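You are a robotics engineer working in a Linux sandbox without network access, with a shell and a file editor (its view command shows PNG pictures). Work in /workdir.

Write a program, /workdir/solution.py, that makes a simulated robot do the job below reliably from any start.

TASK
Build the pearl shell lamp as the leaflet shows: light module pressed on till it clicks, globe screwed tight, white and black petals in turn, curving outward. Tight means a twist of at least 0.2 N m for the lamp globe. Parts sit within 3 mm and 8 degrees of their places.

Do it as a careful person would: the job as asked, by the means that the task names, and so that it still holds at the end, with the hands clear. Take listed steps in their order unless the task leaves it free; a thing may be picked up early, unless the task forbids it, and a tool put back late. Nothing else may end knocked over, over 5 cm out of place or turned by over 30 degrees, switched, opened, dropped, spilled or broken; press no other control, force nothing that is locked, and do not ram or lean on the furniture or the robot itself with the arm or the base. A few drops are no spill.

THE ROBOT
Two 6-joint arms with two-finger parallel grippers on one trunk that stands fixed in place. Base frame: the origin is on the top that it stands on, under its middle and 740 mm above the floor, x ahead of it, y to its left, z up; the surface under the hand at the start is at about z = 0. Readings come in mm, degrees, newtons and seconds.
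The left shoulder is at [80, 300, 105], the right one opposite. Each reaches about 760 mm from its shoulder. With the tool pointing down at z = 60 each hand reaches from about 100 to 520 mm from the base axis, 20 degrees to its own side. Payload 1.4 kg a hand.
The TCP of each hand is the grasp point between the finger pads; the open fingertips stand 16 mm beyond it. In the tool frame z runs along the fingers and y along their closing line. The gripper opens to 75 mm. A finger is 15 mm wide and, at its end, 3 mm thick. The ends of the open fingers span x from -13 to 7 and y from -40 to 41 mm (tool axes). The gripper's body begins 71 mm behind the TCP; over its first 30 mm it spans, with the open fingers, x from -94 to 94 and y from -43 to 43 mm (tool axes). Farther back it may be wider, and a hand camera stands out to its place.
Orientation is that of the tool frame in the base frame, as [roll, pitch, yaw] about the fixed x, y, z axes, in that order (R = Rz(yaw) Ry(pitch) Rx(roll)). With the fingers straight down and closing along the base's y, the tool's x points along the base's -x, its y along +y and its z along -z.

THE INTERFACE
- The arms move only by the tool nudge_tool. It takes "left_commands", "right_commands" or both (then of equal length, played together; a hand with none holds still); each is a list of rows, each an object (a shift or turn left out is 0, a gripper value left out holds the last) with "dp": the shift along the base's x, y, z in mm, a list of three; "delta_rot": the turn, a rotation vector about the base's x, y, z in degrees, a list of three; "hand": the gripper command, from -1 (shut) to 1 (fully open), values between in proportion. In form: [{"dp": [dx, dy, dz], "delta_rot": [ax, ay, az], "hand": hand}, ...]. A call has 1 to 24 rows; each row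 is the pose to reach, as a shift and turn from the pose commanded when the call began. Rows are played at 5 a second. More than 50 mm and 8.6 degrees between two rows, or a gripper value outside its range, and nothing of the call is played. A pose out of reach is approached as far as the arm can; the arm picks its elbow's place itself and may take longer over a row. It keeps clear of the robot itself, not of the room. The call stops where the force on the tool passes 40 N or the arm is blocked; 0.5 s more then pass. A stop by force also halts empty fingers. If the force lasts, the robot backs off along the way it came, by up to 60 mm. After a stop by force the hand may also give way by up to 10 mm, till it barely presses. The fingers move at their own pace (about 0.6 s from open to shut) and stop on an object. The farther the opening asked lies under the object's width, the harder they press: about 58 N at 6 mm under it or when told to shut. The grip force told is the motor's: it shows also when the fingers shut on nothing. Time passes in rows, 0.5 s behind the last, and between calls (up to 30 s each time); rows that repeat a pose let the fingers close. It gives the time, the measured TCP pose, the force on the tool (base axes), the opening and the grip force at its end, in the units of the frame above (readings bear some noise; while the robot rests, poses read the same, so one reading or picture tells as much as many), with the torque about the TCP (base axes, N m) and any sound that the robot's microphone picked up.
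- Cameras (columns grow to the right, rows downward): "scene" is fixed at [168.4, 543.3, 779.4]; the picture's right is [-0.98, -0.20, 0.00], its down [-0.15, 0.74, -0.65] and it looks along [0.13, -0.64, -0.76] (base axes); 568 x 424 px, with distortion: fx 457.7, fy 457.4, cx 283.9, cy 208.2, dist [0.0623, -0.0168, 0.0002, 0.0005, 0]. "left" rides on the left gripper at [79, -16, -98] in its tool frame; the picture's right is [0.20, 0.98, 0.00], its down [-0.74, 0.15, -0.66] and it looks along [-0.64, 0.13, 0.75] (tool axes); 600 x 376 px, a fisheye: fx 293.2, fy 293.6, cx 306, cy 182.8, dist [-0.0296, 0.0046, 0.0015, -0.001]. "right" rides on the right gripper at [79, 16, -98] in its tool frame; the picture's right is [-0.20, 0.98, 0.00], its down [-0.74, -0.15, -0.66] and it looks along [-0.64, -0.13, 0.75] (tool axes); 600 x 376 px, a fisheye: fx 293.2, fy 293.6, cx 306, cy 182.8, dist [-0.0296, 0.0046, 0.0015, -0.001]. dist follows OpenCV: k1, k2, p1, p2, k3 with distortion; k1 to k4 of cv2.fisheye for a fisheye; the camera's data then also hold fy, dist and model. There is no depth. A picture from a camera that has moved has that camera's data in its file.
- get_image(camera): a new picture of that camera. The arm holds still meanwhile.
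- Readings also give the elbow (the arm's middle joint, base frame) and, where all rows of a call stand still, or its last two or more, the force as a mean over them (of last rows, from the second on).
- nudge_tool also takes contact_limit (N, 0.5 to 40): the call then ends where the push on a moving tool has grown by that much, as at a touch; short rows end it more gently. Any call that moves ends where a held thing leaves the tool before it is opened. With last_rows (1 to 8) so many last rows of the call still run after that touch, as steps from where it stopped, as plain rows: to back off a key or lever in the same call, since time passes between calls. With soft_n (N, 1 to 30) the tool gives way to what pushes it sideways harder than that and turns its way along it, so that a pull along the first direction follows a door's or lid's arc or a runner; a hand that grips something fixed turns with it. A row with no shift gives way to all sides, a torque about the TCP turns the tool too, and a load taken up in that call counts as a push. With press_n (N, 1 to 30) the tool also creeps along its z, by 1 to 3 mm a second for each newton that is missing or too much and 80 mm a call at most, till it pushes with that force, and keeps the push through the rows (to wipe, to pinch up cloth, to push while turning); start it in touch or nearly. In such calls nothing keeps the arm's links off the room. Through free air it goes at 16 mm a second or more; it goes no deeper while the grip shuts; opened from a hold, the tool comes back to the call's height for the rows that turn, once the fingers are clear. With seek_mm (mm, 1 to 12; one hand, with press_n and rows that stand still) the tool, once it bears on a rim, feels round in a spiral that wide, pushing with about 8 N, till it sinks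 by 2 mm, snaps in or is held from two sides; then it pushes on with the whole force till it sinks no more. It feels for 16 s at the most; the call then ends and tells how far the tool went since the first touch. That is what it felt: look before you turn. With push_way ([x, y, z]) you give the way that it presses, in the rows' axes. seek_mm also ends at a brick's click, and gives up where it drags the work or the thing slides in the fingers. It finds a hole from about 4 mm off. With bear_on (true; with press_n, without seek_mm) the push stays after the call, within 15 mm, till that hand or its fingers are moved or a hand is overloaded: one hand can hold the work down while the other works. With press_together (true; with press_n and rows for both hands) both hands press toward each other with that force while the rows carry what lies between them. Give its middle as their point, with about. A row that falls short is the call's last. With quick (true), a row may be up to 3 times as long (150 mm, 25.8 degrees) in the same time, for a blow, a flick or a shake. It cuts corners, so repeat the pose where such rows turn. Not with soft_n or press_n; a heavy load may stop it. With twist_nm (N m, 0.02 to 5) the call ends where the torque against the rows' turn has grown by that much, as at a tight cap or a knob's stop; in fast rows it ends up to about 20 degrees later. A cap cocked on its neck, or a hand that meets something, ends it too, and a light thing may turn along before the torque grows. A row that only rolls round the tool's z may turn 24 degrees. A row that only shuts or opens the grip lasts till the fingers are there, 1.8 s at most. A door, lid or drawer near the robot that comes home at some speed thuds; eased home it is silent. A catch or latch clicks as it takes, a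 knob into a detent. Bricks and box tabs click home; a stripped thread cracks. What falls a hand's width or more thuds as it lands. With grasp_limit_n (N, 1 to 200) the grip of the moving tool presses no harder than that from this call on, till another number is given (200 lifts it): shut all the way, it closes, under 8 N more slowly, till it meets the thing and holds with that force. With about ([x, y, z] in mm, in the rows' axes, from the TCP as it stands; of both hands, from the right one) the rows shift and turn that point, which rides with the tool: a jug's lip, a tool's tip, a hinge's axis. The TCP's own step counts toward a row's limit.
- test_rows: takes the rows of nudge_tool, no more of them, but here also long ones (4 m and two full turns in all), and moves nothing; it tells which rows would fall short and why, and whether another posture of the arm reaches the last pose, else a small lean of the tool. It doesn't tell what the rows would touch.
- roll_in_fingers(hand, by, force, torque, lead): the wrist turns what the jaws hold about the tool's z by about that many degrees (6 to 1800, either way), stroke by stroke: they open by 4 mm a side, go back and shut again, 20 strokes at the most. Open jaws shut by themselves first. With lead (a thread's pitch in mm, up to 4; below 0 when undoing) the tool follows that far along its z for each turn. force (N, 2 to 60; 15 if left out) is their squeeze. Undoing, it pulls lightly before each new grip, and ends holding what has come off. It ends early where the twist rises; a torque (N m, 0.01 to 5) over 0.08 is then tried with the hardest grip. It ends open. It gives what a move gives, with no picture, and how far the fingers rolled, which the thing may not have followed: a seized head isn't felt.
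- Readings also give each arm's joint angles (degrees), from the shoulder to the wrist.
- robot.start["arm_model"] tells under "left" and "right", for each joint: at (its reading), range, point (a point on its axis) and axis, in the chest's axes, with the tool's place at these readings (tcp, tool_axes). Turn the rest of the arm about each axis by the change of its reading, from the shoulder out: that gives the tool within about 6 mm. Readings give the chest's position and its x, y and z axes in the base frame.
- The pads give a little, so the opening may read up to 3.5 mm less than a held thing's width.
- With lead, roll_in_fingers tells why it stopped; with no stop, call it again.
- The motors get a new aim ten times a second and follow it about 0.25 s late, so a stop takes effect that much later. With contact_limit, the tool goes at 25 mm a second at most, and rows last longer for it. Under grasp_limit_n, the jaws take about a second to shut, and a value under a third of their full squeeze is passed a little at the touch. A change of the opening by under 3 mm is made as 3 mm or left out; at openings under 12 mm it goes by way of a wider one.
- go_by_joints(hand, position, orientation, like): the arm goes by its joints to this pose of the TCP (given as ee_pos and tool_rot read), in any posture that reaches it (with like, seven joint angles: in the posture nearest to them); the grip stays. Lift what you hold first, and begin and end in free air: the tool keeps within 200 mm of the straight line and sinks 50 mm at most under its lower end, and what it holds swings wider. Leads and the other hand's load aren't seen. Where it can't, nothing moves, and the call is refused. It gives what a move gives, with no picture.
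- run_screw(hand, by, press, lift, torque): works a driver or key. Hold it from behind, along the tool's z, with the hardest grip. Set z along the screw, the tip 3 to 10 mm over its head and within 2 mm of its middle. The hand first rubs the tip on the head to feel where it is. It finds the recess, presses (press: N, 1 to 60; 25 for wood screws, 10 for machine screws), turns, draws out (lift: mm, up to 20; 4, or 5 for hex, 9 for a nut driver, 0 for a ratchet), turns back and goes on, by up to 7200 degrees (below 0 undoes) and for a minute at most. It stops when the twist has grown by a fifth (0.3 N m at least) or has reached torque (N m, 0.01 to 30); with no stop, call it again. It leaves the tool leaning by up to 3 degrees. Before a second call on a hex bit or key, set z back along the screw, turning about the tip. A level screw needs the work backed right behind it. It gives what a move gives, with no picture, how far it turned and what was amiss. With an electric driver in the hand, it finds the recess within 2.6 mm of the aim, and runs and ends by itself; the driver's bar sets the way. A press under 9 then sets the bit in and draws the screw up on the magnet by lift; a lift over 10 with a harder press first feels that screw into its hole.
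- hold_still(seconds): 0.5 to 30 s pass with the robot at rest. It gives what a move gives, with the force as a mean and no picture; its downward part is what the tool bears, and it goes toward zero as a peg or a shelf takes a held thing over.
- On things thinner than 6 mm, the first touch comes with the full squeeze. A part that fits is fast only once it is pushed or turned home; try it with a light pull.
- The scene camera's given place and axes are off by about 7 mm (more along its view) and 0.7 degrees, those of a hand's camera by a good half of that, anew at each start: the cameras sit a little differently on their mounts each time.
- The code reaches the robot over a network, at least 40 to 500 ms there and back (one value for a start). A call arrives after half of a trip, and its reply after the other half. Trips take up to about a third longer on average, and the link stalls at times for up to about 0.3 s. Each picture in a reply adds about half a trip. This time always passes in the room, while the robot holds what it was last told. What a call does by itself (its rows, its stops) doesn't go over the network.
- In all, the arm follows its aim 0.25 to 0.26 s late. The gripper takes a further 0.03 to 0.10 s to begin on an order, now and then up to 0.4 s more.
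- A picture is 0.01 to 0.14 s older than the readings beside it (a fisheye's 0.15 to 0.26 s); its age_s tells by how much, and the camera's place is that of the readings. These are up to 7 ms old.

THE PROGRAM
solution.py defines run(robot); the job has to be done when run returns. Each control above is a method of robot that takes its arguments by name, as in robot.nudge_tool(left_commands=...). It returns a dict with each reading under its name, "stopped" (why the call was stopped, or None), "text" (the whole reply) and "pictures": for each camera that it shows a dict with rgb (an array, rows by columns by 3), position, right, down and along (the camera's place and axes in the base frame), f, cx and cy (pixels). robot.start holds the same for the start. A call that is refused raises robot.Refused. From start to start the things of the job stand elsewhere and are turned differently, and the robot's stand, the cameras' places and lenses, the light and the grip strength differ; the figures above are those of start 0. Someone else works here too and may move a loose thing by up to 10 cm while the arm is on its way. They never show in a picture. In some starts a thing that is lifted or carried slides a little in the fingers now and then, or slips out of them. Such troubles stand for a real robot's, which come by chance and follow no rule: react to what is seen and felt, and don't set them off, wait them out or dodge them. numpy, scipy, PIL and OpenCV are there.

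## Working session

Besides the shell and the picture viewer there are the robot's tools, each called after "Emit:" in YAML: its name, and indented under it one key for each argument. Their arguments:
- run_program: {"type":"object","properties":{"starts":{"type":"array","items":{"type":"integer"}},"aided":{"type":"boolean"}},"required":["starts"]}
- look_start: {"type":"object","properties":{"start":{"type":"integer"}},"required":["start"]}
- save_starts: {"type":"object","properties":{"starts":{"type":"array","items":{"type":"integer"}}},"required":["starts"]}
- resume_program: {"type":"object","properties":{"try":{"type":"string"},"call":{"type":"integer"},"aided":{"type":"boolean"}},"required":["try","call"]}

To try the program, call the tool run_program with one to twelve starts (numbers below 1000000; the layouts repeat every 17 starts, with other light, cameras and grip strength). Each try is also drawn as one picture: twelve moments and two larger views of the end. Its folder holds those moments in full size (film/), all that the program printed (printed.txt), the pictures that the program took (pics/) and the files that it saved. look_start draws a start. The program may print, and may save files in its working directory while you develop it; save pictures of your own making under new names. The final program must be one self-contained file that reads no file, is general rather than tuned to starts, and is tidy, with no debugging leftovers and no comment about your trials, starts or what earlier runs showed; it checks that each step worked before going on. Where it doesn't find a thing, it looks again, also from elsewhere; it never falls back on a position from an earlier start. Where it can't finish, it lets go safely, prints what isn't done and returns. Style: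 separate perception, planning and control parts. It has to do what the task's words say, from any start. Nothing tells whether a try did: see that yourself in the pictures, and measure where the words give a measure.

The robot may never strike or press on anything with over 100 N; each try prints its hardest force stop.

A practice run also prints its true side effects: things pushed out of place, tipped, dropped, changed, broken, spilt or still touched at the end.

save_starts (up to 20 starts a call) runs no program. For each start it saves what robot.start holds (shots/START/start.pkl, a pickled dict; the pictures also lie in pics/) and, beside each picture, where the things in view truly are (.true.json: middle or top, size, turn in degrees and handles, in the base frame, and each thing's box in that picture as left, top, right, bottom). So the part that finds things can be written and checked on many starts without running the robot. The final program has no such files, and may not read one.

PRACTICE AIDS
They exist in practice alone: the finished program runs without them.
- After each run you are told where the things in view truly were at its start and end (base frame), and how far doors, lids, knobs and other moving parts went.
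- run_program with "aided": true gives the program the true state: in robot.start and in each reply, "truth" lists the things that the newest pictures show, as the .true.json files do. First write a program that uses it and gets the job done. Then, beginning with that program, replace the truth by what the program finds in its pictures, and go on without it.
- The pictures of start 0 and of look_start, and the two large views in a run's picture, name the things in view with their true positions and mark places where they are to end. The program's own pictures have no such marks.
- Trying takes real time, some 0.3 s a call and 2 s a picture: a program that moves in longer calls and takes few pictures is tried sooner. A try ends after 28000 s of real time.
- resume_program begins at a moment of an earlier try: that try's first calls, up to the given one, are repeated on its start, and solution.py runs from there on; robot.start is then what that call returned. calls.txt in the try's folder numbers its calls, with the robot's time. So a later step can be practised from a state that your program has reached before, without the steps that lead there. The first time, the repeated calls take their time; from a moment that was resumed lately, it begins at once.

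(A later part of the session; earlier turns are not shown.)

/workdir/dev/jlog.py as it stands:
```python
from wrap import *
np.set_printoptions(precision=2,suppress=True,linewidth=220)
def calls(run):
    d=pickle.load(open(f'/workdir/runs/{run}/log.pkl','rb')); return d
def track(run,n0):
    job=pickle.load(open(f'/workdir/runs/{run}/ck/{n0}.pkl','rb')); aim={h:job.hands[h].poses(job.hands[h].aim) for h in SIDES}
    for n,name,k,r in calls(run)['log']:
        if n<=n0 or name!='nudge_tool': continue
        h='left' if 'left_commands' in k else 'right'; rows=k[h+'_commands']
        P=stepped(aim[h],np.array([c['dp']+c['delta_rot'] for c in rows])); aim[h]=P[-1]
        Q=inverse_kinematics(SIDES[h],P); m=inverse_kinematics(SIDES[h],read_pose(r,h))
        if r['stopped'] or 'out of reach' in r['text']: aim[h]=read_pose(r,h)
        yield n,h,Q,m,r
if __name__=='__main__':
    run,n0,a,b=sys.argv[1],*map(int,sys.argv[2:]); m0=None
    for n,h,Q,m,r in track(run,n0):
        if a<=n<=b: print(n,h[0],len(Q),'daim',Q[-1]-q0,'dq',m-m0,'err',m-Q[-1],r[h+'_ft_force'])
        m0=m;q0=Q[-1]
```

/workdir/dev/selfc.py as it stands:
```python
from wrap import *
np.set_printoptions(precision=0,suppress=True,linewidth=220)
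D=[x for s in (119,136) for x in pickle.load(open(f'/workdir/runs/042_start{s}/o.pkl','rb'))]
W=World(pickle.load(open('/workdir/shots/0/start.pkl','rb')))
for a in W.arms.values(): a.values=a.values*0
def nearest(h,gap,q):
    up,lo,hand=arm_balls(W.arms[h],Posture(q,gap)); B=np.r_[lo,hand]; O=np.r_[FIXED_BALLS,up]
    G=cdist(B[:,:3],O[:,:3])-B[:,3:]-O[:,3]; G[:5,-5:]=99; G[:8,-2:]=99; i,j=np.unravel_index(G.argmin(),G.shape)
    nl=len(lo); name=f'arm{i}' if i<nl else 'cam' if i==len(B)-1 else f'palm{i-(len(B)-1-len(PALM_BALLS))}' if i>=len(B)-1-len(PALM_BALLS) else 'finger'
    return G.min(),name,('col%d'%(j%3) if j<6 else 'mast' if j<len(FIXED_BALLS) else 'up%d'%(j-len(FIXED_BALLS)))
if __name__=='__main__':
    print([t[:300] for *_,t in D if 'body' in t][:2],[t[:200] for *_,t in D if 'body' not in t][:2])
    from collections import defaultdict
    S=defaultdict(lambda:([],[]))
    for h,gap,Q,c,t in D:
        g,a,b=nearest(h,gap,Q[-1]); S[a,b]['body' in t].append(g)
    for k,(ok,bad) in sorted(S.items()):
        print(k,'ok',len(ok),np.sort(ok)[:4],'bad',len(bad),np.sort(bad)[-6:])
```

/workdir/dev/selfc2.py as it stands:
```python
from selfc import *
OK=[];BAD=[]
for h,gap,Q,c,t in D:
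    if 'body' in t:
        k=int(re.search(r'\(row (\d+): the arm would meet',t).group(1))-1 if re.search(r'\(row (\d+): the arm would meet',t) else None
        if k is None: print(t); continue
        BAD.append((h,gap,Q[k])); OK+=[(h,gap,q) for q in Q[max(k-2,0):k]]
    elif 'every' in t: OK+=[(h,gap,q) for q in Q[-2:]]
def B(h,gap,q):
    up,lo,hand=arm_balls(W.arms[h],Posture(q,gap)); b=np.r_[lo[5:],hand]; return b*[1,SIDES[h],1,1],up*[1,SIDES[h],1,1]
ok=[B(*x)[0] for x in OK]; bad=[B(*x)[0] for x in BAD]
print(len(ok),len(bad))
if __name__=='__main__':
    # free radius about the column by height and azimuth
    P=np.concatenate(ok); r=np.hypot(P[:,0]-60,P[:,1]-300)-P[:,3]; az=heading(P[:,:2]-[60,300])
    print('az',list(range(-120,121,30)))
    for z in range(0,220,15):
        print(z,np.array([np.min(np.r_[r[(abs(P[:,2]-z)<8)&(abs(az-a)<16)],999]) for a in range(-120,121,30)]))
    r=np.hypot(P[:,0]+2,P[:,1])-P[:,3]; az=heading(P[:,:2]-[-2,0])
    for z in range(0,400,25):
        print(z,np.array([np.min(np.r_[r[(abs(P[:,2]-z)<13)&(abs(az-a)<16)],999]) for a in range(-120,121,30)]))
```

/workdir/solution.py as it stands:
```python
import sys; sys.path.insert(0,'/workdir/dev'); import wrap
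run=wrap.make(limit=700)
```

```bash
cd /workdir; cat src/35_*.py
```

```text
# ---- grasps and routes ----

APPROACH = 65.0  # how far before a grasp the hand stops to look
HOVER = 14.0  # how far above its seat's mouth a part is held for the last look
PAD = shift(1, 0, -8)  # from the middle of the pads to the tool
PINCH_SLOPE = 28.0
PETAL_HOLDS = [  # where a petal can be taken edge to edge, its width there, and how much that is disliked
    (shift(z=7), 15.0, 0), (shift(0, 0.4, 25) @ turn("x", -3), 28.0, 3), (shift(0, 8, 62) @ turn("x", -21), 41.5, 4)]
ROUND_PARTS = {  # the width, the opening to take it with, and the heights at which the pads may hold it
    "battery": (27.0, 46, (33.0, 9.0)), "module": (35.5, 54, (15.0, 7.0)), "globe": (56.5, OPEN, (47.0, 31.0))}
FINGERTIP = shift(0, 0, -16)
MODULE_TOP, GLOBE_HOLD = 87.0, 93.0  # the heights on the lamp at which the module is pressed and the globe is turned
STROKE_STEP, STROKE_MOST = 6.0, 150.0
LAY_COST = 12.0
SEATS = {  # the height of each round part's foot where it begins to enter and where it comes to rest, and its lean
    "battery": (SOCKET_TOP, BASE_TOP, 12.0), "module": (80.0, SOCKET_TOP, -10.0), "globe": (86.0, 53.0, -6.0)}


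@dataclass(eq=False)
class Grasp:
    """The tool's pose in a part's frame, the fingers' gap before and after, and how much it is disliked.

    Where the squeeze turns the part square with the pads, squared is the tool's pose after that.
    """

    tool: np.ndarray
    opening: float
    width: float
    cost: float = 0.0
    squared: np.ndarray = None


@dataclass(eq=False)
class Step:
    """One action with a part: pick, pass (to the other hand), lay (down) or fit (into the lamp)."""

    action: str
    side: str
    grasp: Grasp
    pose: np.ndarray
    cost: float
    seat: np.ndarray = None

    @property
    def tool(self):
        return self.pose @ self.grasp.tool


@lru_cache(maxsize=None)
def round_grasps(kind):
    """Grasps across the diameter, from the top (tilt 0) round to the bottom."""
    width, opening, heights = ROUND_PARTS[kind]
    return [Grasp(shift(z=height) @ turn("x", 180) @ turn("y", tilt) @ PAD, opening, width,
                  min(abs(wrapped(tilt, 180 if kind != "globe" else 90)), 45) / 30)
            for height in heights for tilt in range(-180, 180, 15)]


@lru_cache(maxsize=None)
def edge_grasps():
    """Grasps across a petal's tab, or else its blade, from either face, leaning along it and, if need be, askew."""
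    grasps = []
    for (place, width, worse), face, flip, lean, (depth, low), (roll, askew), (room, tight) in itertools.product(
            PETAL_HOLDS, (1, -1), (0, 180), range(-45, 61, 15), ((6.5, 0), (4, 0.4), (2.2, 1.5), (1.2, 3)),
            ((0, 0), (12, 0), (-12, 0), (0, 20), (0, -20), (24, 0), (-24, 0)), ((19, 0), (10, 0.7))):
        if worse and (askew or abs(roll) > 12) or not worse and depth < 2:
            continue
        square = turn("z", -90 * face) @ turn("y", 90) @ turn("z", 180) @ turn("y", lean) @ turn("z", flip)
        square = square @ shift(z=depth - 16)
        cost = worse + abs(lean) / 60 + low + (roll / 12) ** 2 + abs(askew) / 10 + tight + flip / 300
        grasps.append(Grasp(place @ turn("z", roll) @ turn("y", askew) @ square, width + room, width, cost,
                            place @ square))
    return grasps


@lru_cache(maxsize=None)
def pinch_grasps():
    """Grasps on both faces of a petal's blade, from its tip and swung to either side."""
    along = shift(0, 12.4, 72) @ turn("x", 180 - PINCH_SLOPE)
    return [Grasp(along @ turn("y", swing) @ turn("z", flip) @ PAD, 36, 3.8, (swing / 40) ** 2)
            for swing in range(-75, 76, 15) for flip in (0, 180)]


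def part_turns(kind):
    """The turns about its own axis that leave a part looking the same."""
    return turn("z", np.zeros(1) if is_petal(kind) else np.arange(0.0, 360, 15))


def slot_pose(base, slot):
    """The pose of a petal in a slot, its hollow side outward."""
    return base @ turn("z", 60.0 * slot - 90) @ shift(0, SLOT_RING, BASE_TOP - TAB_DEPTH)


@dataclass
class Entry:
    """How a part finds its seat: it leans, lands short of the mouth on its lowest edge, and is dragged in along x.

    Once it is caught so deep, it is set upright and lowered to its full depth.
    """

    lean: np.ndarray
    landing: np.ndarray
    drag: np.ndarray
    caught: float
    depth: float

    def pose(self, mouth, place, share=1.0):
        return mouth @ shift(*place) @ screw(np.r_[0, 0, 0, share * self.lean])


def entry_for(kind, grasp):
    """The drag leads away from the wrist. A peg leans into it, a cap leans back."""
    way = -1.0 if apply(grasp.tool, inv(WRIST_TO_TOOL)[:3, 3])[0] > 0 else 1.0
    if is_petal(kind):
        return Entry(np.array([15, 7 * way, 0]), np.array([-3 * way, 2.5, 0]), np.array([1.5 * way, -1.5]), 3.5, TAB_DEPTH)
    mouth, rest, lean = SEATS[kind]
    return Entry(np.array([0, lean * way, 0]), np.array([-2.5 * way, 0, 0]), np.array([1.5 * way, 0]), 5.0, mouth - rest)


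def best_steps(action, side, grasps, poses, costs, seat=None):
    """For each grasp, the step with its cheapest pose; costs has a row for each pose."""
    return [Step(action, side, grasp, poses[column.argmin()], column.min() + grasp.cost, seat)
            for grasp, column in zip(grasps, costs.reshape(len(poses), -1).T) if column.min() < np.inf]


def tools_for(poses, grasps):
    return (poses[:, None] @ np.array([grasp.tool for grasp in grasps])).reshape(-1, 4, 4)


def pick_steps(room, kind, pose, grasps=None, action="pick"):
    """The ways in which one hand can take a part that lies at this pose, or lay it there."""
    if grasps is None:
        grasps = edge_grasps() if is_petal(kind) else round_grasps(kind)
    poses = pose @ part_turns(kind)
    tools, openings = tools_for(poses, grasps), np.tile([grasp.opening for grasp in grasps], len(poses))
    costs = np.full(len(tools), np.inf)
    down = (tools[:, 2, 2] < -0.3) & (abs(tools[:, 2, 1]) < 0.6)
    costs[down] = room.costs([(station[down], openings[down]) for station in (
        tools, tools @ shift(z=-12), tools @ shift(z=-30), tools @ shift(z=-APPROACH), shift(z=45) @ tools)])
    return best_steps(action, room.side, grasps, poses, costs + 1.5 * (1 + tools[:, 2, 2]) + abs(tools[:, 2, 1]))


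def fit_steps(room, kind, seat, grasps=None):
    """The ways in which one hand can set a part into its seat and leave it there."""
    if grasps is None:
        grasps = pinch_grasps() if is_petal(kind) else round_grasps(kind)
    poses = seat @ part_turns(kind)
    tools = tools_for(poses, grasps)
    widths = np.tile([round(grasp.width) for grasp in grasps], len(poses))
    loose = np.minimum(widths + 20, OPEN)
    entries = [entry_for(kind, grasp) for grasp in grasps]
    entering = (poses[:, None] @ np.array([entry.pose(shift(z=entry.depth), entry.landing) @ grasp.tool
                                           for entry, grasp in zip(entries, grasps)])).reshape(-1, 4, 4)
    stations = [(shift(z=2) @ tools, loose), (entering, widths), (shift(z=HOVER + 10) @ entering, widths),
                (tools @ shift(z=-25), loose), (tools @ shift(z=-50), loose)]
    blind = (entering @ room.arm.mount)[:, 2, 3] < 110
    costs = room.costs(stations, 1.0) + 3 * (1 + tools[:, 2, 2]) + 6 * blind
    return best_steps("fit", room.side, grasps, poses, costs, seat)


def hands_apart(side, grasp, other_grasp):
    """The gap between two hands on one part, while the second comes and the first leaves."""
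    gaps = []
    for back, other_back in ((0, 0), (0, 25), (0, APPROACH), (25, 0), (APPROACH, 0)):
        giver = placed(grasp.tool @ shift(z=-back), hand_balls(side, round(min(grasp.width + 16, OPEN))))
        taker = hand_balls(other_side(side), round(other_grasp.opening))
        gaps.append(gap_between(placed(other_grasp.tool @ shift(z=-other_back), taker), giver))
    return min(gaps)


class Planner:
    """Chooses the next step that brings a part nearer to one of its seats."""

    def __init__(self, world, kind, seats):
        self.world, self.kind, self.seats = world, kind, seats
        self.rooms = {side: Room(world, side, world.things) for side in SIDES}
        self.fits = {side: sorted((step for seat, extra in seats for step in self.priced(side, seat, extra)),
                                  key=lambda step: step.cost) for side in SIDES}

    def priced(self, side, seat, extra, grasps=None):
        steps = fit_steps(self.rooms[side], self.kind, seat, grasps)
        for step in steps:
            step.cost += extra
        return steps

    def from_table(self, pose, rooms=None, may_lay=True):
        """The best way to pick up a part; its cost includes all that has to follow."""
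        picks = [step for room in (rooms or self.rooms).values() for step in pick_steps(room, self.kind, pose)]
        ranked = []
        for pick in picks:
            direct = [fit.cost for fit in self.fits[pick.side] if fit.grasp is pick.grasp]
            passed = [fit.cost + 4 for fit in self.fits[other_side(pick.side)][:1]]
            ranked.append((pick.cost + min(direct + passed + [20]), len(ranked), pick))
        best = None
        for hope, _, pick in sorted(ranked)[:40 if may_lay else 3]:
            if best is not None and hope > best.cost - 0.7:
                break
            onward = self.from_hand(pick.side, pick.grasp, pick.pose if may_lay else None, quick=True)
            if onward is not None and (best is None or pick.cost + onward.cost < best.cost):
                best = Step("pick", pick.side, pick.grasp, pick.pose, pick.cost + onward.cost)
        return best

    def from_hand(self, side, grasp, lay_like=None, quick=False):
        """The best next step for a part in a hand; it may be laid down if a resting pose is given."""
        steps = []
        if not is_petal(self.kind) or grasp.width < 10:
            steps += [step for seat, extra in self.seats for step in self.priced(side, seat, extra, [grasp])]
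        if not any(step.cost < 8 for step in steps):
            steps += self.passes(side, grasp)
        if lay_like is not None and not any(step.cost < 20 for step in steps):
            steps += [Step("lay", side, grasp, None, 20)] if quick else self.lay_steps(side, grasp, lay_like)
        return min(steps, key=lambda step: step.cost, default=None)

    def passes(self, side, grasp):
        """The hand-over after which the other hand can fit the part best."""
        options = []
        for fit in self.fits[other_side(side)][:12]:
            for spin in turn("z", np.zeros(1) if is_petal(self.kind) else np.array([90.0, 270.0])):
                taking = Grasp(spin @ fit.grasp.tool, fit.grasp.opening, fit.grasp.width)
                gap = hands_apart(side, grasp, taking)
                if gap > 5:
                    options.append((fit.cost + 2 + 10 / gap, len(options), taking))
        best = None
        for cost, _, taking in sorted(options)[:6]:
            if best is None or cost < best.cost - 2:
                pose, strain = self.meeting(side, grasp, taking)
                if pose is not None and (best is None or cost + strain < best.cost):
                    best = Step("pass", other_side(side), taking, pose, cost + strain)
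        return [best] if best else []

    def meeting(self, side, grasp, taking):
        """A pose of the part in the air at which both hands can hold it, and how strained that is."""
        random, count = np.random.default_rng(0), 2500
        sign, other = SIDES[side], other_side(side)
        tools = (turn("z", -sign * random.uniform(0, 130, count)) @ turn("y", random.uniform(85, 180, count))
                 @ turn("z", random.uniform(0, 360, count)))
        poses = tools @ inv(grasp.tool)
        poses[:, :3, 3] = random.uniform([200, -130, 120], [400, 130, 280], (count, 3))
        stations = {hand: [poses @ hold.tool @ shift(z=-back) for back in (0, APPROACH + 10)]
                    for hand, hold in ((side, grasp), (other, taking))}
        joints = {hand: [self.world.arms[hand].joints_for(tools) for tools in stations[hand]] for hand in stations}
        margin = np.min([joint_margin(q) for hand in joints for q in joints[hand]], 0)
        gaze = sum(np.maximum((stations[hand][0] @ self.world.arms[hand].mount)[:, 2, :3] @ [0, -0.45, 1] + 0.7, 0)
                   for hand in stations)
        hope = 12 / np.maximum(margin, 0.1) + gaze + poses[:, 2, 3] / 300
        for index in np.argsort(hope)[:25]:
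            if margin[index] < 6:
                continue
            bodies, clear = [], True
            for hand, hold in ((side, grasp), (other, taking)):
                ends = np.array([q[index] for q in joints[hand]])
                load = placed(inv(hold.tool), part_balls(self.kind))
                clear = clear and self.rooms[hand].clearance(ends, hold.opening, load).min() > 25
                bodies.append(arm_balls(self.world.arms[hand], Posture(ends[0], hold.opening)))
            if clear and all(gap_between(np.concatenate(one[:2]), np.concatenate(two)) > 15
                             for one, two in (bodies, bodies[::-1])):
                return poses[index], hope[index]
        return None, np.inf

    def lay_steps(self, side, grasp, like):
        """The free place at which to lay a part so that it can be taken on from there."""
        random, count = np.random.default_rng(1), 400
        shape, room = SHAPES[self.kind], self.rooms[side]
        rest = resting_pose(self.kind, like)
        places = random.uniform([130, -330, 0], [430, 330, 0], (count, 3))
        poses = shift(*places.T) @ turn("z", random.uniform(0, 360, count)) @ rest
        space = room.cloud.query(apply(poses, shape.points[::3]).reshape(-1, 3))[0].reshape(count, -1).min(1)
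        space = np.minimum(space, gap_between(placed(poses, part_balls(self.kind)), BODY_BALLS))
        options = []
        for index in [k for k in np.argsort(abs(places[:, 1]) + abs(places[:, 0] - 250) / 2) if space[k] > 30][:60]:
            for lay in pick_steps(room, self.kind, poses[index], [grasp], "lay"):
                things = self.world.things + [Thing(self.kind, lay.pose)]
                onward = self.from_table(lay.pose, {hand: Room(self.world, hand, things) for hand in SIDES}, False)
                if onward is not None:
                    options.append(Step("lay", side, grasp, lay.pose, 8 + lay.cost + onward.cost))
            if len(options) >= 4:
                break
        return options


def resting_pose(kind, like):
    """The pose, about the origin, in which a part rests steadily in about the given attitude."""
    if is_petal(kind):
        return shift(0, 50) @ PETAL_RESTS[0 if like[2, 1] > 0 else 1]
    shape = SHAPES[kind]
    if abs(like[2, 2]) < 0.7:
        return shift(-shape.middle[2], 0, shape.points[:, 0].max()) @ turn("y", 90)
    return np.eye(4) if like[2, 2] > 0 else shift(z=2 * shape.middle[2]) @ turn("x", 180)


def petal_matches(world, kind, slots, things):
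    """Pairs the loose petals of one colour with slots; gives the total cost and the pairs, easiest petal first."""
    petals, rooms = world.loose(kind), [Room(world, side, things) for side in SIDES]
    picks = np.array([[least_cost(pick_steps(room, kind, petal.pose)) for room in rooms] for petal in petals])
    fits = np.array([[least_cost(fit_steps(room, kind, slot_pose(world.base.pose, slot))) for room in rooms]
                     for slot in slots])
    costs = (picks[:, None, :, None] + fits[None, :, None, :] + LAY_COST * np.eye(2)).min((2, 3))
    pairs = sorted(zip(*linear_sum_assignment(costs)), key=lambda pair: picks[pair[0]].min())
    return sum(costs[pair] for pair in pairs), [(petals[petal], slots[slot]) for petal, slot in pairs]


def least_cost(steps):
    return min((step.cost for step in steps), default=40.0)


def white_slots(world):
    """The three alternate slots for the white petals that leave the easiest job."""
    def cost(first):
        whites = [Thing("white petal", slot_pose(world.base.pose, slot)) for slot in range(first, 6, 2)]
        return (petal_matches(world, "white petal", range(first, 6, 2), world.things)[0]
                + petal_matches(world, "black petal", range(1 - first, 6, 2), world.things + whites)[0])

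    return list(range(min((0, 1), key=cost), 6, 2))


def top_tools(room, centre, tilts, gaps, back=APPROACH):
    """Tool poses all round a point on the lamp's axis, clockwise, for each tilt, and the cost of each."""
    tools = (centre @ turn("z", np.arange(0, -360, -STROKE_STEP)) @ turn("x", 180)
             @ turn("y", np.array(tilts, float)[:, None]))
    flat = tools.reshape(-1, 4, 4)
    return tools, room.costs([(flat @ gaps[0], gaps[1]), (flat @ shift(z=-back), gaps[1])]).reshape(len(tilts), -1)


def press_step(world, things):
    """The hand and the tool pose with which the shut fingers best press on the module's top."""
    options = []
    for side in SIDES:
        tilts = range(-40, 41, 10)
        tools, costs = top_tools(Room(world, side, things), world.base.pose @ shift(z=MODULE_TOP + 5), tilts,
                                 (FINGERTIP, 0))
        costs += np.abs(tilts)[:, None] / 10
        options.append((costs.min(), side, tools.reshape(-1, 4, 4)[costs.argmin()]))
    cost, side, tool = min(options, key=lambda option: option[0])
    return (side, shift(z=-5) @ tool @ FINGERTIP) if cost < np.inf else None


def screw_stroke(world):
    """The hand and the tool poses of the longest and most upright clockwise stroke round the globe."""
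    options = []
    for side in SIDES:
        room, tilts = Room(world, side, world.things), range(-60, 61, 15)
        tools, costs = top_tools(room, world.base.pose @ shift(z=GLOBE_HOLD), tilts, (PAD, OPEN), 20)
        for tilt, ring, ring_costs in zip(tilts, tools @ PAD, costs):
            joints = room.arm.joints_for(ring)
            smooth = (ring_costs < 3.5) & (abs(joints - np.roll(joints, 1, 0)).max(1) < 4 * STROKE_STEP)
            for first in np.flatnonzero(smooth & (room.costs([(ring @ shift(z=-APPROACH), OPEN)]) < np.inf)):
                run = (first + np.arange(int(STROKE_MOST / STROKE_STEP) + 1)) % len(ring)
                run = run[np.cumprod(smooth[run]) > 0]
                if len(run) > 3:
                    options.append((60 / len(run) + abs(tilt) / 10 + ring_costs[run].mean(), side, ring[run]))
    return min(options, key=lambda option: option[0])[1:] if options else None


def viewpoints(room, point, posture, count):
    """Joint angles, unlike each other, from which a hand's camera sees a point well."""
    random, tries = np.random.default_rng(2), 1500
    bearing = heading(point - [60, 300 * room.arm.sign, 0]) + random.uniform(-60, 60, tries)
    tools = (turn("z", bearing) @ turn("y", 180 - random.uniform(0, 70, tries))
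             @ turn("z", random.uniform(-110, 110, tries)))
    distance = random.uniform(220, 380, tries)
    tools = shift(*point) @ tools @ shift(*(distance[:, None] * unit(np.array([0.5, 0, -1])) - [79, 0, -98]).T)
    joints = room.arm.joints_for(tools)
    usable = np.flatnonzero(joint_margin(joints) > 6)
    joints = joints[usable[np.argsort((distance + 200 * tools[:, 2, 2])[usable])][:60]]
    if len(joints):
        joints = joints[room.clearance(joints, posture.gap, posture.load) > 25]
    chosen = list(joints[:1])
    while 0 < len(chosen) < min(count, len(joints)):
        chosen.append(joints[cdist(joints, chosen).min(1).argmax()])
    return chosen
```

```bash
cd /workdir; cat src/50_*.py; cat dev/wrap.py; cat dev/o.sh; cat dev/sub.py; cat build.sh
```

```text
# ======================================================================================
# THE JOB
# ======================================================================================

SURVEY = np.array([  # joint angles from which a hand's camera sees its half of the table
    [-50, -13, 102, 61, 87, 25], [-53, -25, 97, 78, 86, 23], [-45, -45, 116, 80, 82, 17], [0, -45, 116, 80, 82, 17],
    [0, -24, 96, 78, 90, 0], [0, -4, 93, 60, 90, 0], [33, -14, 84, 81, 84, 94], [29, -31, 111, 81, 85, 45],
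    [45, -44, 115, 79, 90, 0], [50, -38, 102, 73, 72, 71]], float)
GRIPS = {"battery": 25, "module": 25, "globe": 25, "white petal": 20, "black petal": 20}  # in N
TRIES = 30  # steps that one stage may take


class Job:
    """Builds the lamp stage by stage; after each step it plans anew from what the hands hold and the cameras see."""

    def __init__(self, robot):
        self.world = World(robot.start)
        self.heard = []
        self.hands = {side: Hand(robot, arm, self.heard) for side, arm in self.world.arms.items()}
        self.whites = self.slot = self.lost_at = self.rested = self.busy = None
        self.tight = False

    @property
    def clicked(self):
        """Whether the module has snapped in and not come off since."""
        return [sound for sound in self.heard if sound in ("snap", "pop")][-1:] == ["snap"]

    # ---- moving about ----

    def posture(self, side):
        hand, load = self.hands[side], self.world.loads[side]
        if load is None:
            return Posture(hand.joints, hand.opening)
        return Posture(hand.joints, load.width, placed(load.pose, part_balls(load.kind)))

    def room(self, side):
        return Room(self.world, side, self.world.things, self.posture(other_side(side)))

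    def travel(self, side, joints):
        hand, posture = self.hands[side], self.posture(side)
        if not joint_margin(joints) > 0:
            raise Trouble(f"the {side} arm can't reach its goal")
        way = self.room(side).path(hand.joints, joints, posture.gap, posture.load)
        if way is None:
            raise Trouble(f"no free way for the {side} arm")
        self.busy, hand.bias = side, np.zeros(6)
        for corner in way:
            hand.play([corner])

    def park(self, side):
        if abs(self.hands[side].joints - PARKED).max() > 4:
            self.travel(side, PARKED)

    def reach(self, side, tool, opening=None):
        """Brings a hand to rest at a pose, with its fingers so far open if they are empty."""
        hand = self.hands[side]
        if opening is not None:
            hand.opening = float(opening)
        self.travel(side, hand.arm.joints_for(tool))
        hand.settle(tool, tries=1)
        return hand

    def look_from(self, side, joints):
        hand = self.hands[side]
        self.park(other_side(side))
        self.travel(side, joints)
        hand.play([hand.aim] * 2)
        return hand.look()

    # ---- finding things ----

    def survey(self):
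        world, views = self.world, []
        for side, hand in self.hands.items():
            own = []
            for joints in SURVEY:
                hand.play([joints] * 3)
                own.append(hand.picture())
            hand.play([PARKED])
            learn_table_colour(own)
            world.find_mount(own[::3])
            views += own
        for view in views:
            view.mask_fingers()
            view.even_light()
        world.find_base(views)
        if not world.all("base"):
            raise Trouble("the lamp's base is nowhere to be seen")
        world.calibrate()
        world.locate(world.base, views, 5)
        world.calibrate()
        world.find(world.missing(), views, (1.5, 0.5))
        for slack in (5, 3):
            for thing in world.things:
                world.locate(thing, views, slack)
            world.calibrate()
        world.find(world.missing(), views)

    def search(self, kind, near=None):
        """Looks for a missing thing around a place, and then all over the table."""
        stations = []
        if near is not None:
            for side in sorted(SIDES, key=lambda side: -SIDES[side] * near[1]):
                stations += [(side, q) for q in viewpoints(self.room(side), near * [1, 1, 0], self.posture(side), 3)]
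        views = []
        for side, joints in stations + [(side, q) for side in SIDES for q in SURVEY]:
            posture = self.posture(side)
            if Room(self.world, side, self.world.things).clearance(joints[None], posture.gap, posture.load) > 15:
                views.append(self.look_from(side, joints))
                if len(views) > 1:
                    self.world.find([kind], views[-3:])
                if kind not in self.world.missing():
                    return
        raise Trouble(f"the {kind} is nowhere to be seen")

    def sight_lamp(self, view):
        """Corrects the lamp's pose by a picture; tells whether it stands where it was thought to."""
        base = self.world.base
        before = base.pose
        for slack in (3, 8):
            sighting = self.world.sight(view, base, base.doubt(slack, slack / 2, 1.0, 0.5))
            if sighting.marks >= 2 or sighting.match * sighting.seen > 0.2 and sighting.match > 0.7:
                self.world.move_lamp(view.pose @ sighting.pose)
                return norm(difference(base.pose, before)) < 10
        raise Trouble("the lamp is not where it was")

    def check_load(self, side, view=None):
        """Makes sure that a hand still holds its part, and how."""
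        hand, load = self.hands[side], self.world.loads[side]
        if hand.gap < load.width - 3 or hand.gap > load.width + 5:
            raise Trouble(f"the {side} hand has lost the {load.kind}")
        return load.refine(view or hand.look(), hand.arm.mount)

    # ---- the steps ----

    def take(self, hand, kind, grasp, pose):
        """Closes a hand on a part that lies at this pose, from where the hand waits before it."""
        tool = pose @ grasp.tool
        low = apply(tool, hand_balls(hand.side, round(grasp.opening))[:, :3])[:, 2].min() < 4.5
        hand.glide(shift(z=-1.0 * low) @ tool, pace=5)
        slip = unscrew(inv(hand.tool) @ tool) * [1, 0, 1, 0, 1, 0]
        hand.shut(HARDEST_GRIP if grasp.width < 10 else GRIPS[kind])
        if not grasp.width - 3 < hand.gap < grasp.width + 5:
            hand.open(grasp.opening)
            hand.glide(tool @ shift(z=-APPROACH))
            raise Trouble(f"the {hand.side} hand has missed the {kind}")
        load = Load(kind, hand.gap, screw(slip) @ inv(grasp.tool if grasp.squared is None else grasp.squared))
        load.doubt = load.slack(2.0 if is_petal(kind) else 0.8)
        return load

    def pick(self, thing, step):
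        world, grasp = self.world, step.grasp
        self.park(other_side(step.side))
        hand = self.reach(step.side, step.tool @ shift(z=-APPROACH), grasp.opening)
        spin = inv(thing.pose) @ step.pose
        for slack in (4, 1.5):
            view = hand.look()
            sighting = world.sight(view, thing, thing.doubt(slack, slack, 1.0, 2.0 if is_petal(thing.kind) else 0.5))
            if not sighting.good:
                world.things.remove(thing)
                hand.glide(step.tool @ shift(z=-APPROACH))
                return self.search(thing.kind, thing.middle)
            thing.pose = view.pose @ sighting.pose
            tool = thing.pose @ spin @ grasp.tool
            if norm(difference(tool, step.tool)) > 7:
                return hand.glide(step.tool @ shift(z=-APPROACH))
            hand.settle(tool @ shift(z=-28), tries=2 if slack > 2 else 0)
        world.things.remove(thing)
        self.lost_at, self.rested = thing.middle, thing.pose
        world.loads[hand.side] = self.take(hand, thing.kind, grasp, thing.pose @ spin)
        hand.glide(shift(z=45) @ tool, pace=10)
        return self.check_load(hand.side)

    def hand_over(self, side, step):
        world, load = self.world, self.world.loads[side]
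        self.park(step.side)
        giver = self.reach(side, step.pose @ inv(load.pose))
        self.check_load(side)
        pose = giver.tool @ load.pose
        taker = self.reach(step.side, pose @ step.grasp.tool @ shift(z=-APPROACH), step.grasp.opening)
        view = taker.look()
        sighting = sight(view, SHAPES[load.kind], inv(view.pose) @ pose, Thing(load.kind, pose).doubt(3, 1.5, 3, 1.5),
                         giver.fingers_in(view))
        if sighting.good:
            pose = view.pose @ sighting.pose
        taker.settle(pose @ step.grasp.tool @ shift(z=-30), tries=2)
        taken = self.take(taker, load.kind, step.grasp, pose)
        world.loads = {side: None, step.side: taken}
        giver.open(load.width + 16)
        giver.glide(giver.tool @ shift(z=-APPROACH))
        taker.play([taker.aim])
        view = giver.look()
        taken.refine(view, inv(taker.tool) @ view.pose, taker.fingers_in(view), (2.0, 0.7))
        self.check_load(step.side)
        self.park(side)

    def lay(self, step):
        load = self.world.loads[step.side]
        self.park(other_side(step.side))
        hand = self.reach(step.side, shift(z=45) @ step.tool)
        self.check_load(step.side)
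        tool = step.pose @ inv(load.pose)
        hand.glide(shift(z=12) @ tool)
        hand.glide(tool, pace=4)
        self.let_go(hand, Thing(load.kind, step.pose), tool)

    def let_go(self, hand, thing, tool):
        hand.open(self.world.loads[hand.side].width + 20)
        self.world.loads[hand.side] = None
        self.world.things.append(thing)
        hand.glide(tool @ shift(z=-50), pace=10)

    def fit(self, step):
        world, load = self.world, self.world.loads[step.side]
        entry, seat = entry_for(load.kind, step.grasp), inv(world.base.pose) @ step.pose
        self.park(other_side(step.side))
        hover = entry.pose(step.pose, entry.landing + (entry.depth + HOVER) * UP)
        hand = self.reach(step.side, hover @ inv(load.pose))
        view = hand.look()
        self.check_load(step.side, view)
        if not self.sight_lamp(view):
            return
        mouth = world.base.pose @ seat @ shift(z=entry.depth)
        if insert(hand, load, mouth, entry) < 0.7 * entry.depth:
            hand.glide(shift(z=HOVER + max(mouth[2, 3] - (hand.tool @ load.pose)[2, 3], 0)) @ hand.tool, pace=5)
            raise Trouble(f"the {load.kind} has not gone in")
        tool = hand.tool
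        hand.glide(tool)
        self.let_go(hand, Thing(load.kind, world.base.pose @ seat, seat=seat), tool)

    def press_module(self):
        side, tool = press_step(self.world, self.world.things)
        on_lamp = inv(self.world.base.pose) @ tool
        self.park(other_side(side))
        hand = self.reach(side, tool @ shift(z=-40), 0)
        hand.shut(HARDEST_GRIP)
        if self.sight_lamp(hand.look()):
            press(hand, self.world.base.pose @ on_lamp)
            hand.glide(tool @ shift(z=-40))

    def screw_globe(self):
        side, stroke = screw_stroke(self.world)
        on_lamp = inv(self.world.base.pose) @ stroke
        self.park(other_side(side))
        hand = self.reach(side, stroke[0] @ shift(z=-APPROACH), OPEN)
        if not self.sight_lamp(hand.look()):
            return
        stroke = self.world.base.pose @ on_lamp
        hand.settle(stroke[0] @ shift(z=-10))
        twists = []
        for count in range(int(1700 / STROKE_STEP / (len(stroke) - 1)) + 1):
            twist, gap = turn_stroke(hand, stroke, GRIPS["globe"])
            twists.append(twist)
        self.tight = True
        hand.glide(stroke[0] @ shift(z=-APPROACH))

    # ---- choosing the next step ----

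    def free_seats(self, kind):
        """The seats that are left for a kind of part, by their slots."""
        base = self.world.base.pose
        if not is_petal(kind):
            seats = {0: base @ shift(z=SEATS[kind][1])}
        else:
            self.whites = self.whites or white_slots(self.world)
            seats = {slot: slot_pose(base, slot) for slot in range(6) if (slot in self.whites) == (kind == "white petal")}
        taken = [thing.pose[:3, 3] for thing in self.world.all(kind) if thing.seat is not None]
        return {slot: seat for slot, seat in seats.items() if all(norm(seat[:3, 3] - place) > 20 for place in taken)}

    def install(self, kind):
        """Takes one step toward fitting the parts of this kind."""
        world = self.world
        for side, load in world.loads.items():
            if load is not None:
                return self.carry_on(side, load, kind)
        if kind in world.missing():
            return self.search(kind, self.lost_at)
        seats = self.free_seats(kind)
        pairs = petal_matches(world, kind, list(seats), world.things)[1] if is_petal(kind) else [(world.loose(kind)[0], 0)]
        for thing, self.slot in pairs:
            step = Planner(world, kind, [(seats[self.slot], 0)]).from_table(thing.pose)
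            if step is not None:
                return self.pick(thing, step)
        raise Trouble(f"no way to take the {kind}")

    def carry_on(self, side, load, kind):
        seats = [(seat, LAY_COST / 2 * (slot != self.slot)) for slot, seat in self.free_seats(load.kind).items()]
        grasp = Grasp(inv(load.pose), min(load.width + 16, OPEN), load.width)
        step = Planner(self.world, load.kind, seats).from_hand(side, grasp, self.rested)
        if step is None:
            raise Trouble(f"no way on for the {load.kind}")
        if step.action == "pass":
            self.hand_over(side, step)
        elif step.action == "lay":
            self.lay(step)
        else:
            self.fit(step)

    def recover(self):
        """Notes the posture in which a step has failed, and whether a part has been lost."""
        if self.busy:
            self.world.mishaps[self.busy] = np.r_[self.world.mishaps[self.busy], [self.hands[self.busy].joints]]
        for side, hand in self.hands.items():
            load = self.world.loads[side]
            hand.play([hand.aim])
            if load is not None and not load.width - 3 < hand.gap < load.width + 5:
                self.lost_at = hand.tool[:3, 3]
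                self.world.loads[side] = None
                hand.open(load.width + 20)

    def stages(self):
        """The leaflet's steps in order: their names, whether they are done, and what takes them a step further."""
        def fitting(kind):
            fitted = sum(thing.seat is not None for thing in self.world.all(kind))
            return f"fitting the {kind}", fitted == WANTED[kind], lambda: self.install(kind)

        yield "finding the base", bool(self.world.all("base")), self.survey
        yield fitting("battery")
        yield fitting("module")
        yield "pressing the module on", self.clicked, self.press_module
        yield fitting("globe")
        yield "screwing the globe tight", self.tight, self.screw_globe
        yield fitting("white petal")
        yield fitting("black petal")

    def advance(self, action):
        self.busy = None
        try:
            action()
        except Trouble as trouble:
            print(f"Trying again: {trouble}.")
            self.recover()

    def run(self):
        tries = Counter()
        while True:
            left = [(name, action) for name, done, action in self.stages() if not done]
            if not left or tries[left[0][0]] == TRIES:
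                break
            tries[left[0][0]] += 1
            self.advance(left[0][1])
        for side in SIDES:
            self.park(side)
        print("Not done: " + ", ".join(name for name, _ in left) if left else "The lamp is built.")


def run(robot):
    Job(robot).run()
"""dev harness: traces the job, stores checkpoints and views; solution.py = 'from wrap import *'"""
import sys,pickle,time,contextlib,traceback,os,re,glob,copy,json
sys.path.insert(0,'/workdir/dev')
import lamp
from lamp import *
NAME={'lamp base':'base','lamp battery':'battery','light module':'module','lamp globe':'globe','white shell petal':'white petal','black shell petal':'black petal'}
class Log:
    def __init__(s,robot,n=0): s.r=robot; s.start=robot.start; s.Refused=robot.Refused; s.n=n; s.log=[]; s.t=0; s.last=robot.start; s.pic=0; s.truth=robot.start.get('truth',[])
    def __getattr__(s,name):
        f=getattr(s.r,name)
        def g(**k):
            r=f(**k); s.n+=1; s.t=r.get('time_s',s.t); s.truth=r.get('truth') or s.truth
            lite={a:b for a,b in r.items() if a not in('pictures',)}
            if name=='get_image':
                s.pic+=1; p=r['pictures'][k['camera']]; lite['pic']={a:b for a,b in p.items() if a!='rgb'}; os.makedirs('v',exist_ok=True); cv2.imwrite(f'v/{s.n}.png',p['rgb'][...,::-1]); s.lastpic=s.n
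            else: s.last=r
            if r.get('heard'): print(f'   [{s.n}] heard',r['heard'])
            s.log.append((s.n,name,k,lite)); return r
        return g
R=None; EV=[]
def f1(x): return np.array2string(np.asarray(x,float),precision=1,suppress_small=True,max_line_width=200).replace('  ',' ').replace('  ',' ')
def near(kind,p):
    T=[t for t in R.truth if NAME.get(t['name'])==kind]
    if not T: return None
    t=min(T,key=lambda t:norm(np.array(t['centre'])-p)); return t
def cen(kind,pose): return apply(pose,[0,13.5,49] if is_petal(kind) else [0,0,{'base':31,'battery':20,'module':12,'globe':39}[kind]])
def tr(kind,pose):
    c=cen(kind,pose); t=near(kind,c)
    return '' if t is None else f"truth {t['centre']} tilt {t['tilt']} err {f1(c-t['centre'])} dtilt {angle_between(pose[:3,2],UP)-t['tilt']:.1f}"
def hook(owner,name,after=None,before=None):
    f=getattr(owner,name)
    def g(*a,**k):
        c=before(*a,**k) if before else None
        r=f(*a,**k)
        if after: after(r,c,*a,**k)
        return r
    setattr(owner,name,g)
def say(*a): print(f'[{R.n} {R.t:.0f}s]',*a,flush=True)
def strip(job):
    j=copy.copy(job); j.hands={h:copy.copy(x) for h,x in job.hands.items()}
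    for x in j.hands.values(): x.robot=None
    return j
Camera.__getstate__=lambda s:{**s.__dict__,'grid':None}
def _set(s,d): s.__dict__.update(d); s.grid=s.rays(np.stack(np.meshgrid(np.arange(600),np.arange(376)),-1)).astype(np.float32)
Camera.__setstate__=_set
LAST=[]
def install():
    def ck(job,action):
        os.makedirs('ck',exist_ok=True); pickle.dump(strip(job),open(f'ck/{R.n}.pkl','wb'))
        if R.n>LIMIT[0] or STOP[0](job): raise SystemExit
    hook(Job,'advance',before=ck)
    hook(Job,'survey',after=lambda r,c,j:say('survey: base',f1(j.world.base.pose[:2,3]),'missing',j.world.missing()))
    hook(Job,'search',before=lambda j,k,n=None:say('search',k,n is not None and f1(n)))
    hook(Job,'pick',before=lambda j,t,s:say('PICK',t.kind,s.side,f'cost {s.cost:.1f} w {s.grasp.width} open {s.grasp.opening} gc {s.grasp.cost:.1f} at',f1(t.middle),'down',f1(angle_between(s.tool[:3,2],-UP))))
    hook(Job,'hand_over',before=lambda j,h,s:say('PASS',f'cost {s.cost:.1f}',f1(s.pose[:3,3])))
    hook(Job,'lay',before=lambda j,s:say('LAY',s.side,f'cost {s.cost:.1f}',f1(s.pose[:3,3])))
    hook(Job,'fit',before=lambda j,s:say('FIT',s.side,f'cost {s.cost:.1f}',f1(s.pose[:3,3]),'down',f1(angle_between(s.tool[:3,2],-UP))))
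    hook(Job,'press_module',before=lambda j:say('PRESS'),after=lambda r,c,j:say('  clicked',j.clicked))
    hook(Job,'screw_globe',before=lambda j:say('SCREW'),after=lambda r,c,j:say('  tight',j.tight))
    hook(Job,'take',before=lambda j,h,k,g,p:say('  take',tr(k,p)),after=lambda r,c,j,h,k,g,p:say('  gap',h.gap,'slip',f1(unscrew(r.pose@g.tool))))
    hook(Job,'sight_lamp',after=lambda r,c,j,v:say('  lamp',r,'slots',LAST[-1].marks,'m %.2f'%LAST[-1].match,tr('base',j.world.base.pose)))
    def sg(r,c,view,shape,expected,doubt,others=(),wobble=None):
        LAST.append(r); del LAST[:-9]
    hook(lamp,'sight',after=sg)
    def rf0(l,view,camera,*a): LAST.clear(); return copy.copy(l)
    def rf(r,c,l,view,camera,others=(),wobble=(.3,.1)):
        b=max(LAST,key=lambda f:f.quality); EV.append(dict(k='load',n=R.lastpic,before=c,after=copy.copy(l),camera=camera,others=others,wobble=wobble,side=view.arm.side,gap=view.gap))
        say('  load','own' if not others else 'other',r,len(LAST),'seen %.2f q %.2f'%(b.seen,b.quality),'step',f1(unscrew(inv(c.pose)@l.pose)),'sd',f1(np.sqrt(np.diag(l.doubt))),tr(l.kind,view.pose@inv(camera)@l.pose))
    hook(Load,'refine',after=rf,before=rf0)
    def ws(r,c,w,view,thing,doubt,**k):
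        if R.n>45: EV.append(dict(k='thing',n=getattr(view,'n',0),kind=thing.kind,before=inv(view.pose)@thing.pose,after=r.pose,doubt=doubt,side=view.arm.side,gap=view.gap,seen=r.seen,match=r.match,slots=r.marks))
    hook(World,'sight',after=ws)
    hook(Hand,'picture',after=lambda r,c,h:setattr(r,'n',R.n))
    def ins0(hand,load,mouth,entry,*a):
        P=[]; g=hand.glide
        def gl(*a,**k): g(*a,**k); P.append((inv(mouth)@hand.tool@load.pose)[:3,3])
        hand.glide=gl; return P
    def ins(r,P,hand,*a): del hand.glide; say('  insert',f1(r),' '.join(f1(p) for p in P),R.last[hand.side+'_ft_force'])
    hook(lamp,'turn_stroke',after=lambda r,c,h,s,f:say('  stroke',len(s),'tilt %.0f'%angle_between(s[0][:3,2],-UP),r,near('globe',s[0][:3,3])))
    hook(lamp,'insert',after=ins,before=ins0)
LIMIT=[10**9]; STOP=[lambda job:False]
def make(resume=None,limit=10**9,stop=None,prepare=None):
    LIMIT[0]=limit
    if stop: STOP[0]=stop
    def run(robot):
        global R
        R=Log(robot); install(); job=None; t0=time.process_time()
        with open('out.txt','w') as f, contextlib.redirect_stdout(f):
            try:
                if resume:
                    job=pickle.load(open(f'/workdir/runs/{resume[0]}/ck/{resume[1]}.pkl','rb')); R.n=resume[1]
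                    for h in job.hands.values(): h.robot=R; h.__dict__.pop('glide',None)
                else: job=Job(R)
                if prepare: prepare(job)
                job.run()
            except SystemExit: say('stopped by harness')
            except BaseException: traceback.print_exc(file=f)
            finally:
                say('END cpu %.0f'%(time.process_time()-t0)); pickle.dump(dict(log=R.log,ev=EV,arms=job.world.arms),open('log.pkl','wb'))
        L=open('out.txt').read().splitlines(); print(sum('Trying' in l for l in L),'troubles;',' | '.join(L[-2:])[-200:])
    return run
#!/bin/bash
# o.sh run [from-call] [n lines] [width]
grep -v "^   \[" /workdir/runs/$1*/out.txt | sed -E "s/\{'name': 'lamp globe', 'centre': (\[[^]]*\]).*'yaw': ([-0-9.]*).*/\1 \2/; s/ sd \[[^]]*\]//; s/; the commanded pose is now the measured one//; s/truth \[[^]]*\] //" | awk -v f=${2:-0} '/^\[[0-9]+ /{n=substr($1,2)+0} n>=f' | cut -c1-${4:-260} | awk '{k=substr($0,index($0,"]")+1); if(k!=p1 && k!=p2) print; p2=p1; p1=k}' | head -${3:-60}
def sub(f,a,b,n=1):
    import glob
    f=glob.glob(f'/workdir/src/{f}*')[0] if isinstance(f,int) else f
    s=open(f).read(); assert s.count(a)>=1,(f,a); assert n!=1 or s.count(a)==1,(f,a,s.count(a)); open(f,'w').write(s.replace(a,b))
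def cut(f,a,b,new):
    """replace from start of a up to (not including) b"""
    import glob
    f=glob.glob(f'/workdir/src/{f}*')[0] if isinstance(f,int) else f
    s=open(f).read(); assert s.count(a)==1,(f,a,s.count(a)); i=s.index(a); j=s.index(b,i+1) if b else len(s); open(f,'w').write(s[:i]+new+s[j:])
#!/bin/bash
cat /workdir/src/*.py > /workdir/dev/lamp.py
```

```bash
cd /workdir; for r in runs/044_*; do echo $r $(ls -l --time-style=full-iso $r/ck | sort -k7 | awk 'NR==2{a=$7} END{print a,$7}') $(tail -1 $r/out.txt); done; ls runs/044_start119 runs/044_start119/film; grep -n "body" runs/044_*/out.txt | head -3; head -c 600 runs/044_start119/calls.txt; ls dev
```

```text
runs/044_start119 19:33:23.352567279 19:51:46.256056021 [460 806s] END cpu 31
runs/044_start123 19:33:24.990242089 19:55:44.523651966 [532 962s] END cpu 41
runs/044_start127 19:33:25.098833671 19:50:25.925205419 [373 725s] END cpu 36
runs/044_start129 19:33:25.107800004 20:09:22.436894170 [702 1435s] END cpu 46
runs/044_start119:
calls.txt
ck
film
film.png
log.pkl
out.txt
pics
printed.txt
solution.py
v

runs/044_start119/film:
00_0s.png
01_33s.png
02_56s.png
03_104s.png
04_149s.png
05_185s.png
06_258s.png
07_325s.png
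08_455s.png
09_625s.png
10_696s.png
11_806s.png
1 3.2 s nudge_tool
2 3.3 s get_image
3 5.0 s nudge_tool
4 5.0 s get_image
5 6.7 s nudge_tool
6 6.8 s get_image
7 9.2 s nudge_tool
8 9.3 s get_image
9 10.9 s nudge_tool
10 11.0 s get_image
11 12.8 s nudge_tool
12 12.9 s get_image
13 15.9 s nudge_tool
14 16.0 s get_image
15 18.4 s nudge_tool
16 18.5 s get_image
17 21.3 s nudge_tool
18 21.4 s get_image
19 24.4 s nudge_tool
20 24.5 s get_image
21 27.7 s nudge_tool
22 31.3 s nudge_tool
23 31.4 s get_image
24 33.0 s nudge_tool
25 33.1 s get_image
26 34.7 s nudge_tool
27 34.8 s get_image
28 37.2 s nudge_tool
29 37.3 s get_image
30 39.0 s nudge_tool
3__pycache__
anch.py
cal.py
cal2.py
cal3.py
cal4.py
cal5.py
cal_30.pkl
cal_49.pkl
collect.py
cover.py
dims.py
ds.py
ev.py
exp_insert.py
feas.py
fing.py
globe.py
gmm.py
harvest.py
hull.py
hullplan.pkl
jlog.py
kin.py
lamp.py
led.py
lib.py
mkcal.py
mont.py
o.sh
petal.npy
petdim.py
petfit.py
plan1.py
plan2.py
plan3.py
planhull.py
play.py
prof.py
samples.pkl
selfc.py
selfc2.py
selfc3.py
sheet.py
stiff.py
stiff2.py
stiff3.py
sub.py
t1.py
t2.py
t3.py
t4.py
t5.py
t6.py
truecal.py
truecams.pkl
worlds
wrap.py
```

```bash
cd /workdir; cat dev/selfc3.py | head -60; cat dev/globe.py; for s in 119 123 127 129; do echo == $s; grep -c . runs/044_start$s/out.txt; grep "Trying" runs/044_start$s/out.txt | cut -c1-110 | sort | uniq -c; done
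```

```text
from selfc2 import *
from scipy.optimize import minimize
def pad(L):
    n=max(len(x) for x in L); return np.array([np.r_[x,np.tile(x[:1],(n-len(x),1))] for x in L])
A=pad(ok+bad); y=np.r_[np.ones(len(ok)),-np.ones(len(bad))]
def bodies(p):
    px,pz,pr,L,cx,r1,r2,z2,mx,mz,mr,tx,ts,tr=p[:14]
    return np.array([(px,300+L*k,pz,pr) for k in (-1,-.5,0,.5,1)]+[(cx,300,65,r1),(cx,300,z2,r2),(mx,0,mz,mr)]+[(tx-ts*z,0,z,tr) for z in range(70,420,35)])
def gaps(p):
    O=bodies(p); a=A.copy(); a[:,-1,3]+=p[14]
    return (cdist(a.reshape(-1,4)[:,:3],O[:,:3])-O[:,3]).min(1).reshape(len(a),-1).__sub__(a[...,3]).min(1)
p0=np.array([58,10,50,75,60,60,58,108,-2,20,68,0,.2,35,0.])
keep=gaps(p0)<45; keep|=y<0; A=A[keep]; y=y[keep]; print(len(y))
def loss(p): return np.sum(np.minimum(np.logaddexp(0,-y*gaps(p)/3),5)*np.where(y<0,2,1))
r=minimize(loss,p0,method='Powell',options=dict(maxiter=5,xtol=.03,ftol=.003)); p=r.x; np.set_printoptions(precision=2); print(p,r.fun)
g=gaps(p); np.set_printoptions(precision=0); print('bad',np.sort(g[y<0])[-40:]); print('ok',np.sort(g[y>0])[:70])
for i in np.flatnonzero((y<0)&(g>8)): 
    x=BAD[i-(y>0).sum()]; print(g[i].round(),x[2],nearest(*x))
from ev import *
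from selfc import nearest
import jlog
R=Run('044_start127'); t=R.log[143][2]['text']; i=t.index('out of reach'); print(t[max(i-100,0):i+330])
for n,h,Q,m,r in jlog.track('044_start127',136):
    if n==143:
        J=R.job(136); W=J.world; lq=inverse_kinematics(1,read_pose(r,'left')); room=Room(W,'right',W.things,Posture(lq,57.,placed(W.loads['left'].pose,part_balls('globe'))))
        print(m); print(Q.round()[[0,-3,-2,-1]]); print(room.clearance(Q,75.)); print([nearest('right',75,q) for q in Q[-4:]])
V=[]
for run in ('044_start119','044_start123','044_start127','044_start129','040_start123','040_start119','040_start129'):
    R=Run(run); k=0
    for e in R.ev:
        if e['k']=='load' and e['after'].kind=='globe' and k<5:
            k+=1; v=R.view(e['n']); T=inv(e['camera'])@e['before'].pose; ang=angle_between(inv(T)[:3,3]-[0,0,40],UP)
            if k==1 or ang>30: V.append([v,T,e['others'],ang])
print([round(x[3]) for x in V])
Z=np.array([0,13.9,14,20,26,33,40,47,54,60,66,71,75,77.3,78]); r=np.interp(Z,[0,14,20,26,54,62,70,75,78],[24.5,24.5,27.8,29.2,29.2,26,21.7,16,1])
for it in range(5):
    S=turned_shape(list(zip(r,Z)),[BRASS]*3+[CREAM]*13); A=[];b=[];w=[];ms=[]
    for x in V:
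        v,T,o,ang=x; s=sight(v,S,T,covariance([1,.5,1,.4,.6,.4] if not o else [3,3,3,2,2,2],inv(T)@v.arm.mount if 0 else shift(z=40)),o); ms.append(s.match)
        t=outline_terms(v,S,s.pose,4,o)
        if t is None: continue
        p,out,miss,cl,sh,_=t; d=norm(apply(s.pose,p),axis=1)/293; rad=np.sum(unit(p*[1,1,0])*out,1)
        B=np.array([np.interp(p[:,2],Z,e) for e in np.eye(len(Z))]).T*rad[:,None]
        A.append(B); b.append(miss*d); w.append(cl*sh/(1+(miss/2)**2))
    A,b,w=map(np.concatenate,(A,b,w)); dr=np.linalg.solve(A.T*w@A+2*np.eye(len(Z)),A.T*w@b); r=r+dr; print(np.mean(ms).round(3),r.round(1))
print(np.round(ms,2))
== 119
120
     13 Trying again: the lamp is not where it was.
      1 Trying again: the left arm stopped: stopped in row 19 (left hand): the held thing left the tool; the commanded
      1 Trying again: the left arm stopped: stopped in row 4 (left hand): the held thing left the tool; the commanded 
      2 Trying again: the right arm stopped: stopped in row 10 (right hand): the held thing left the tool; the command
      3 Trying again: the right arm stopped: stopped in row 13 (right hand): the held thing left the tool; the command
      1 Trying again: the right arm stopped: stopped in row 2 (right hand): the held thing left the tool; the commande
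      2 Trying again: the right arm stopped: stopped in row 5 (right hand): the held thing left the tool; the commande
== 123
134
      1 Trying again: the battery has not gone in.
     19 Trying again: the lamp is not where it was.
      1 Trying again: the left arm stopped: stopped in row 10 (left hand): the held thing left the tool; the commanded
      1 Trying again: the left arm stopped: stopped in row 11 (left hand): the held thing left the tool; the commanded
      1 Trying again: the left arm stopped: stopped in row 12 (left hand): the held thing left the tool; the commanded
      1 Trying again: the left arm stopped: stopped in row 14 (left hand): the held thing left the tool; the commanded
      1 Trying again: the left arm stopped: stopped in row 16 (left hand): the held thing left the tool; the commanded
      2 Trying again: the right arm stopped: stopped in row 13 (right hand): the held thing left the tool; the command
      1 Trying again: the right arm stopped: stopped in row 8 (right hand): the held thing left the tool; the commande
== 127
114
      3 Trying again: the lamp is not where it was.
     26 Trying again: the right arm stopped: out of reach.
== 129
201
     21 Trying again: the lamp is not where it was.
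      2 Trying again: the right arm stopped: stopped in row 10 (right hand): the held thing left the tool; the command
      1 Trying again: the right arm stopped: stopped in row 12 (right hand): the held thing left the tool; the command
      4 Trying again: the right arm stopped: stopped in row 13 (right hand): the held thing left the tool; the command
      1 Trying again: the right arm stopped: stopped in row 17 (right hand): the held thing left the tool; the command
      1 Trying again: the right arm stopped: stopped in row 2 (right hand): the held thing left the tool; the commande
      1 Trying again: the right arm stopped: stopped in row 5 (right hand): the held thing left the tool; the commande
      1 Trying again: the right arm stopped: stopped in row 8 (right hand): the held thing left the tool; the commande
```

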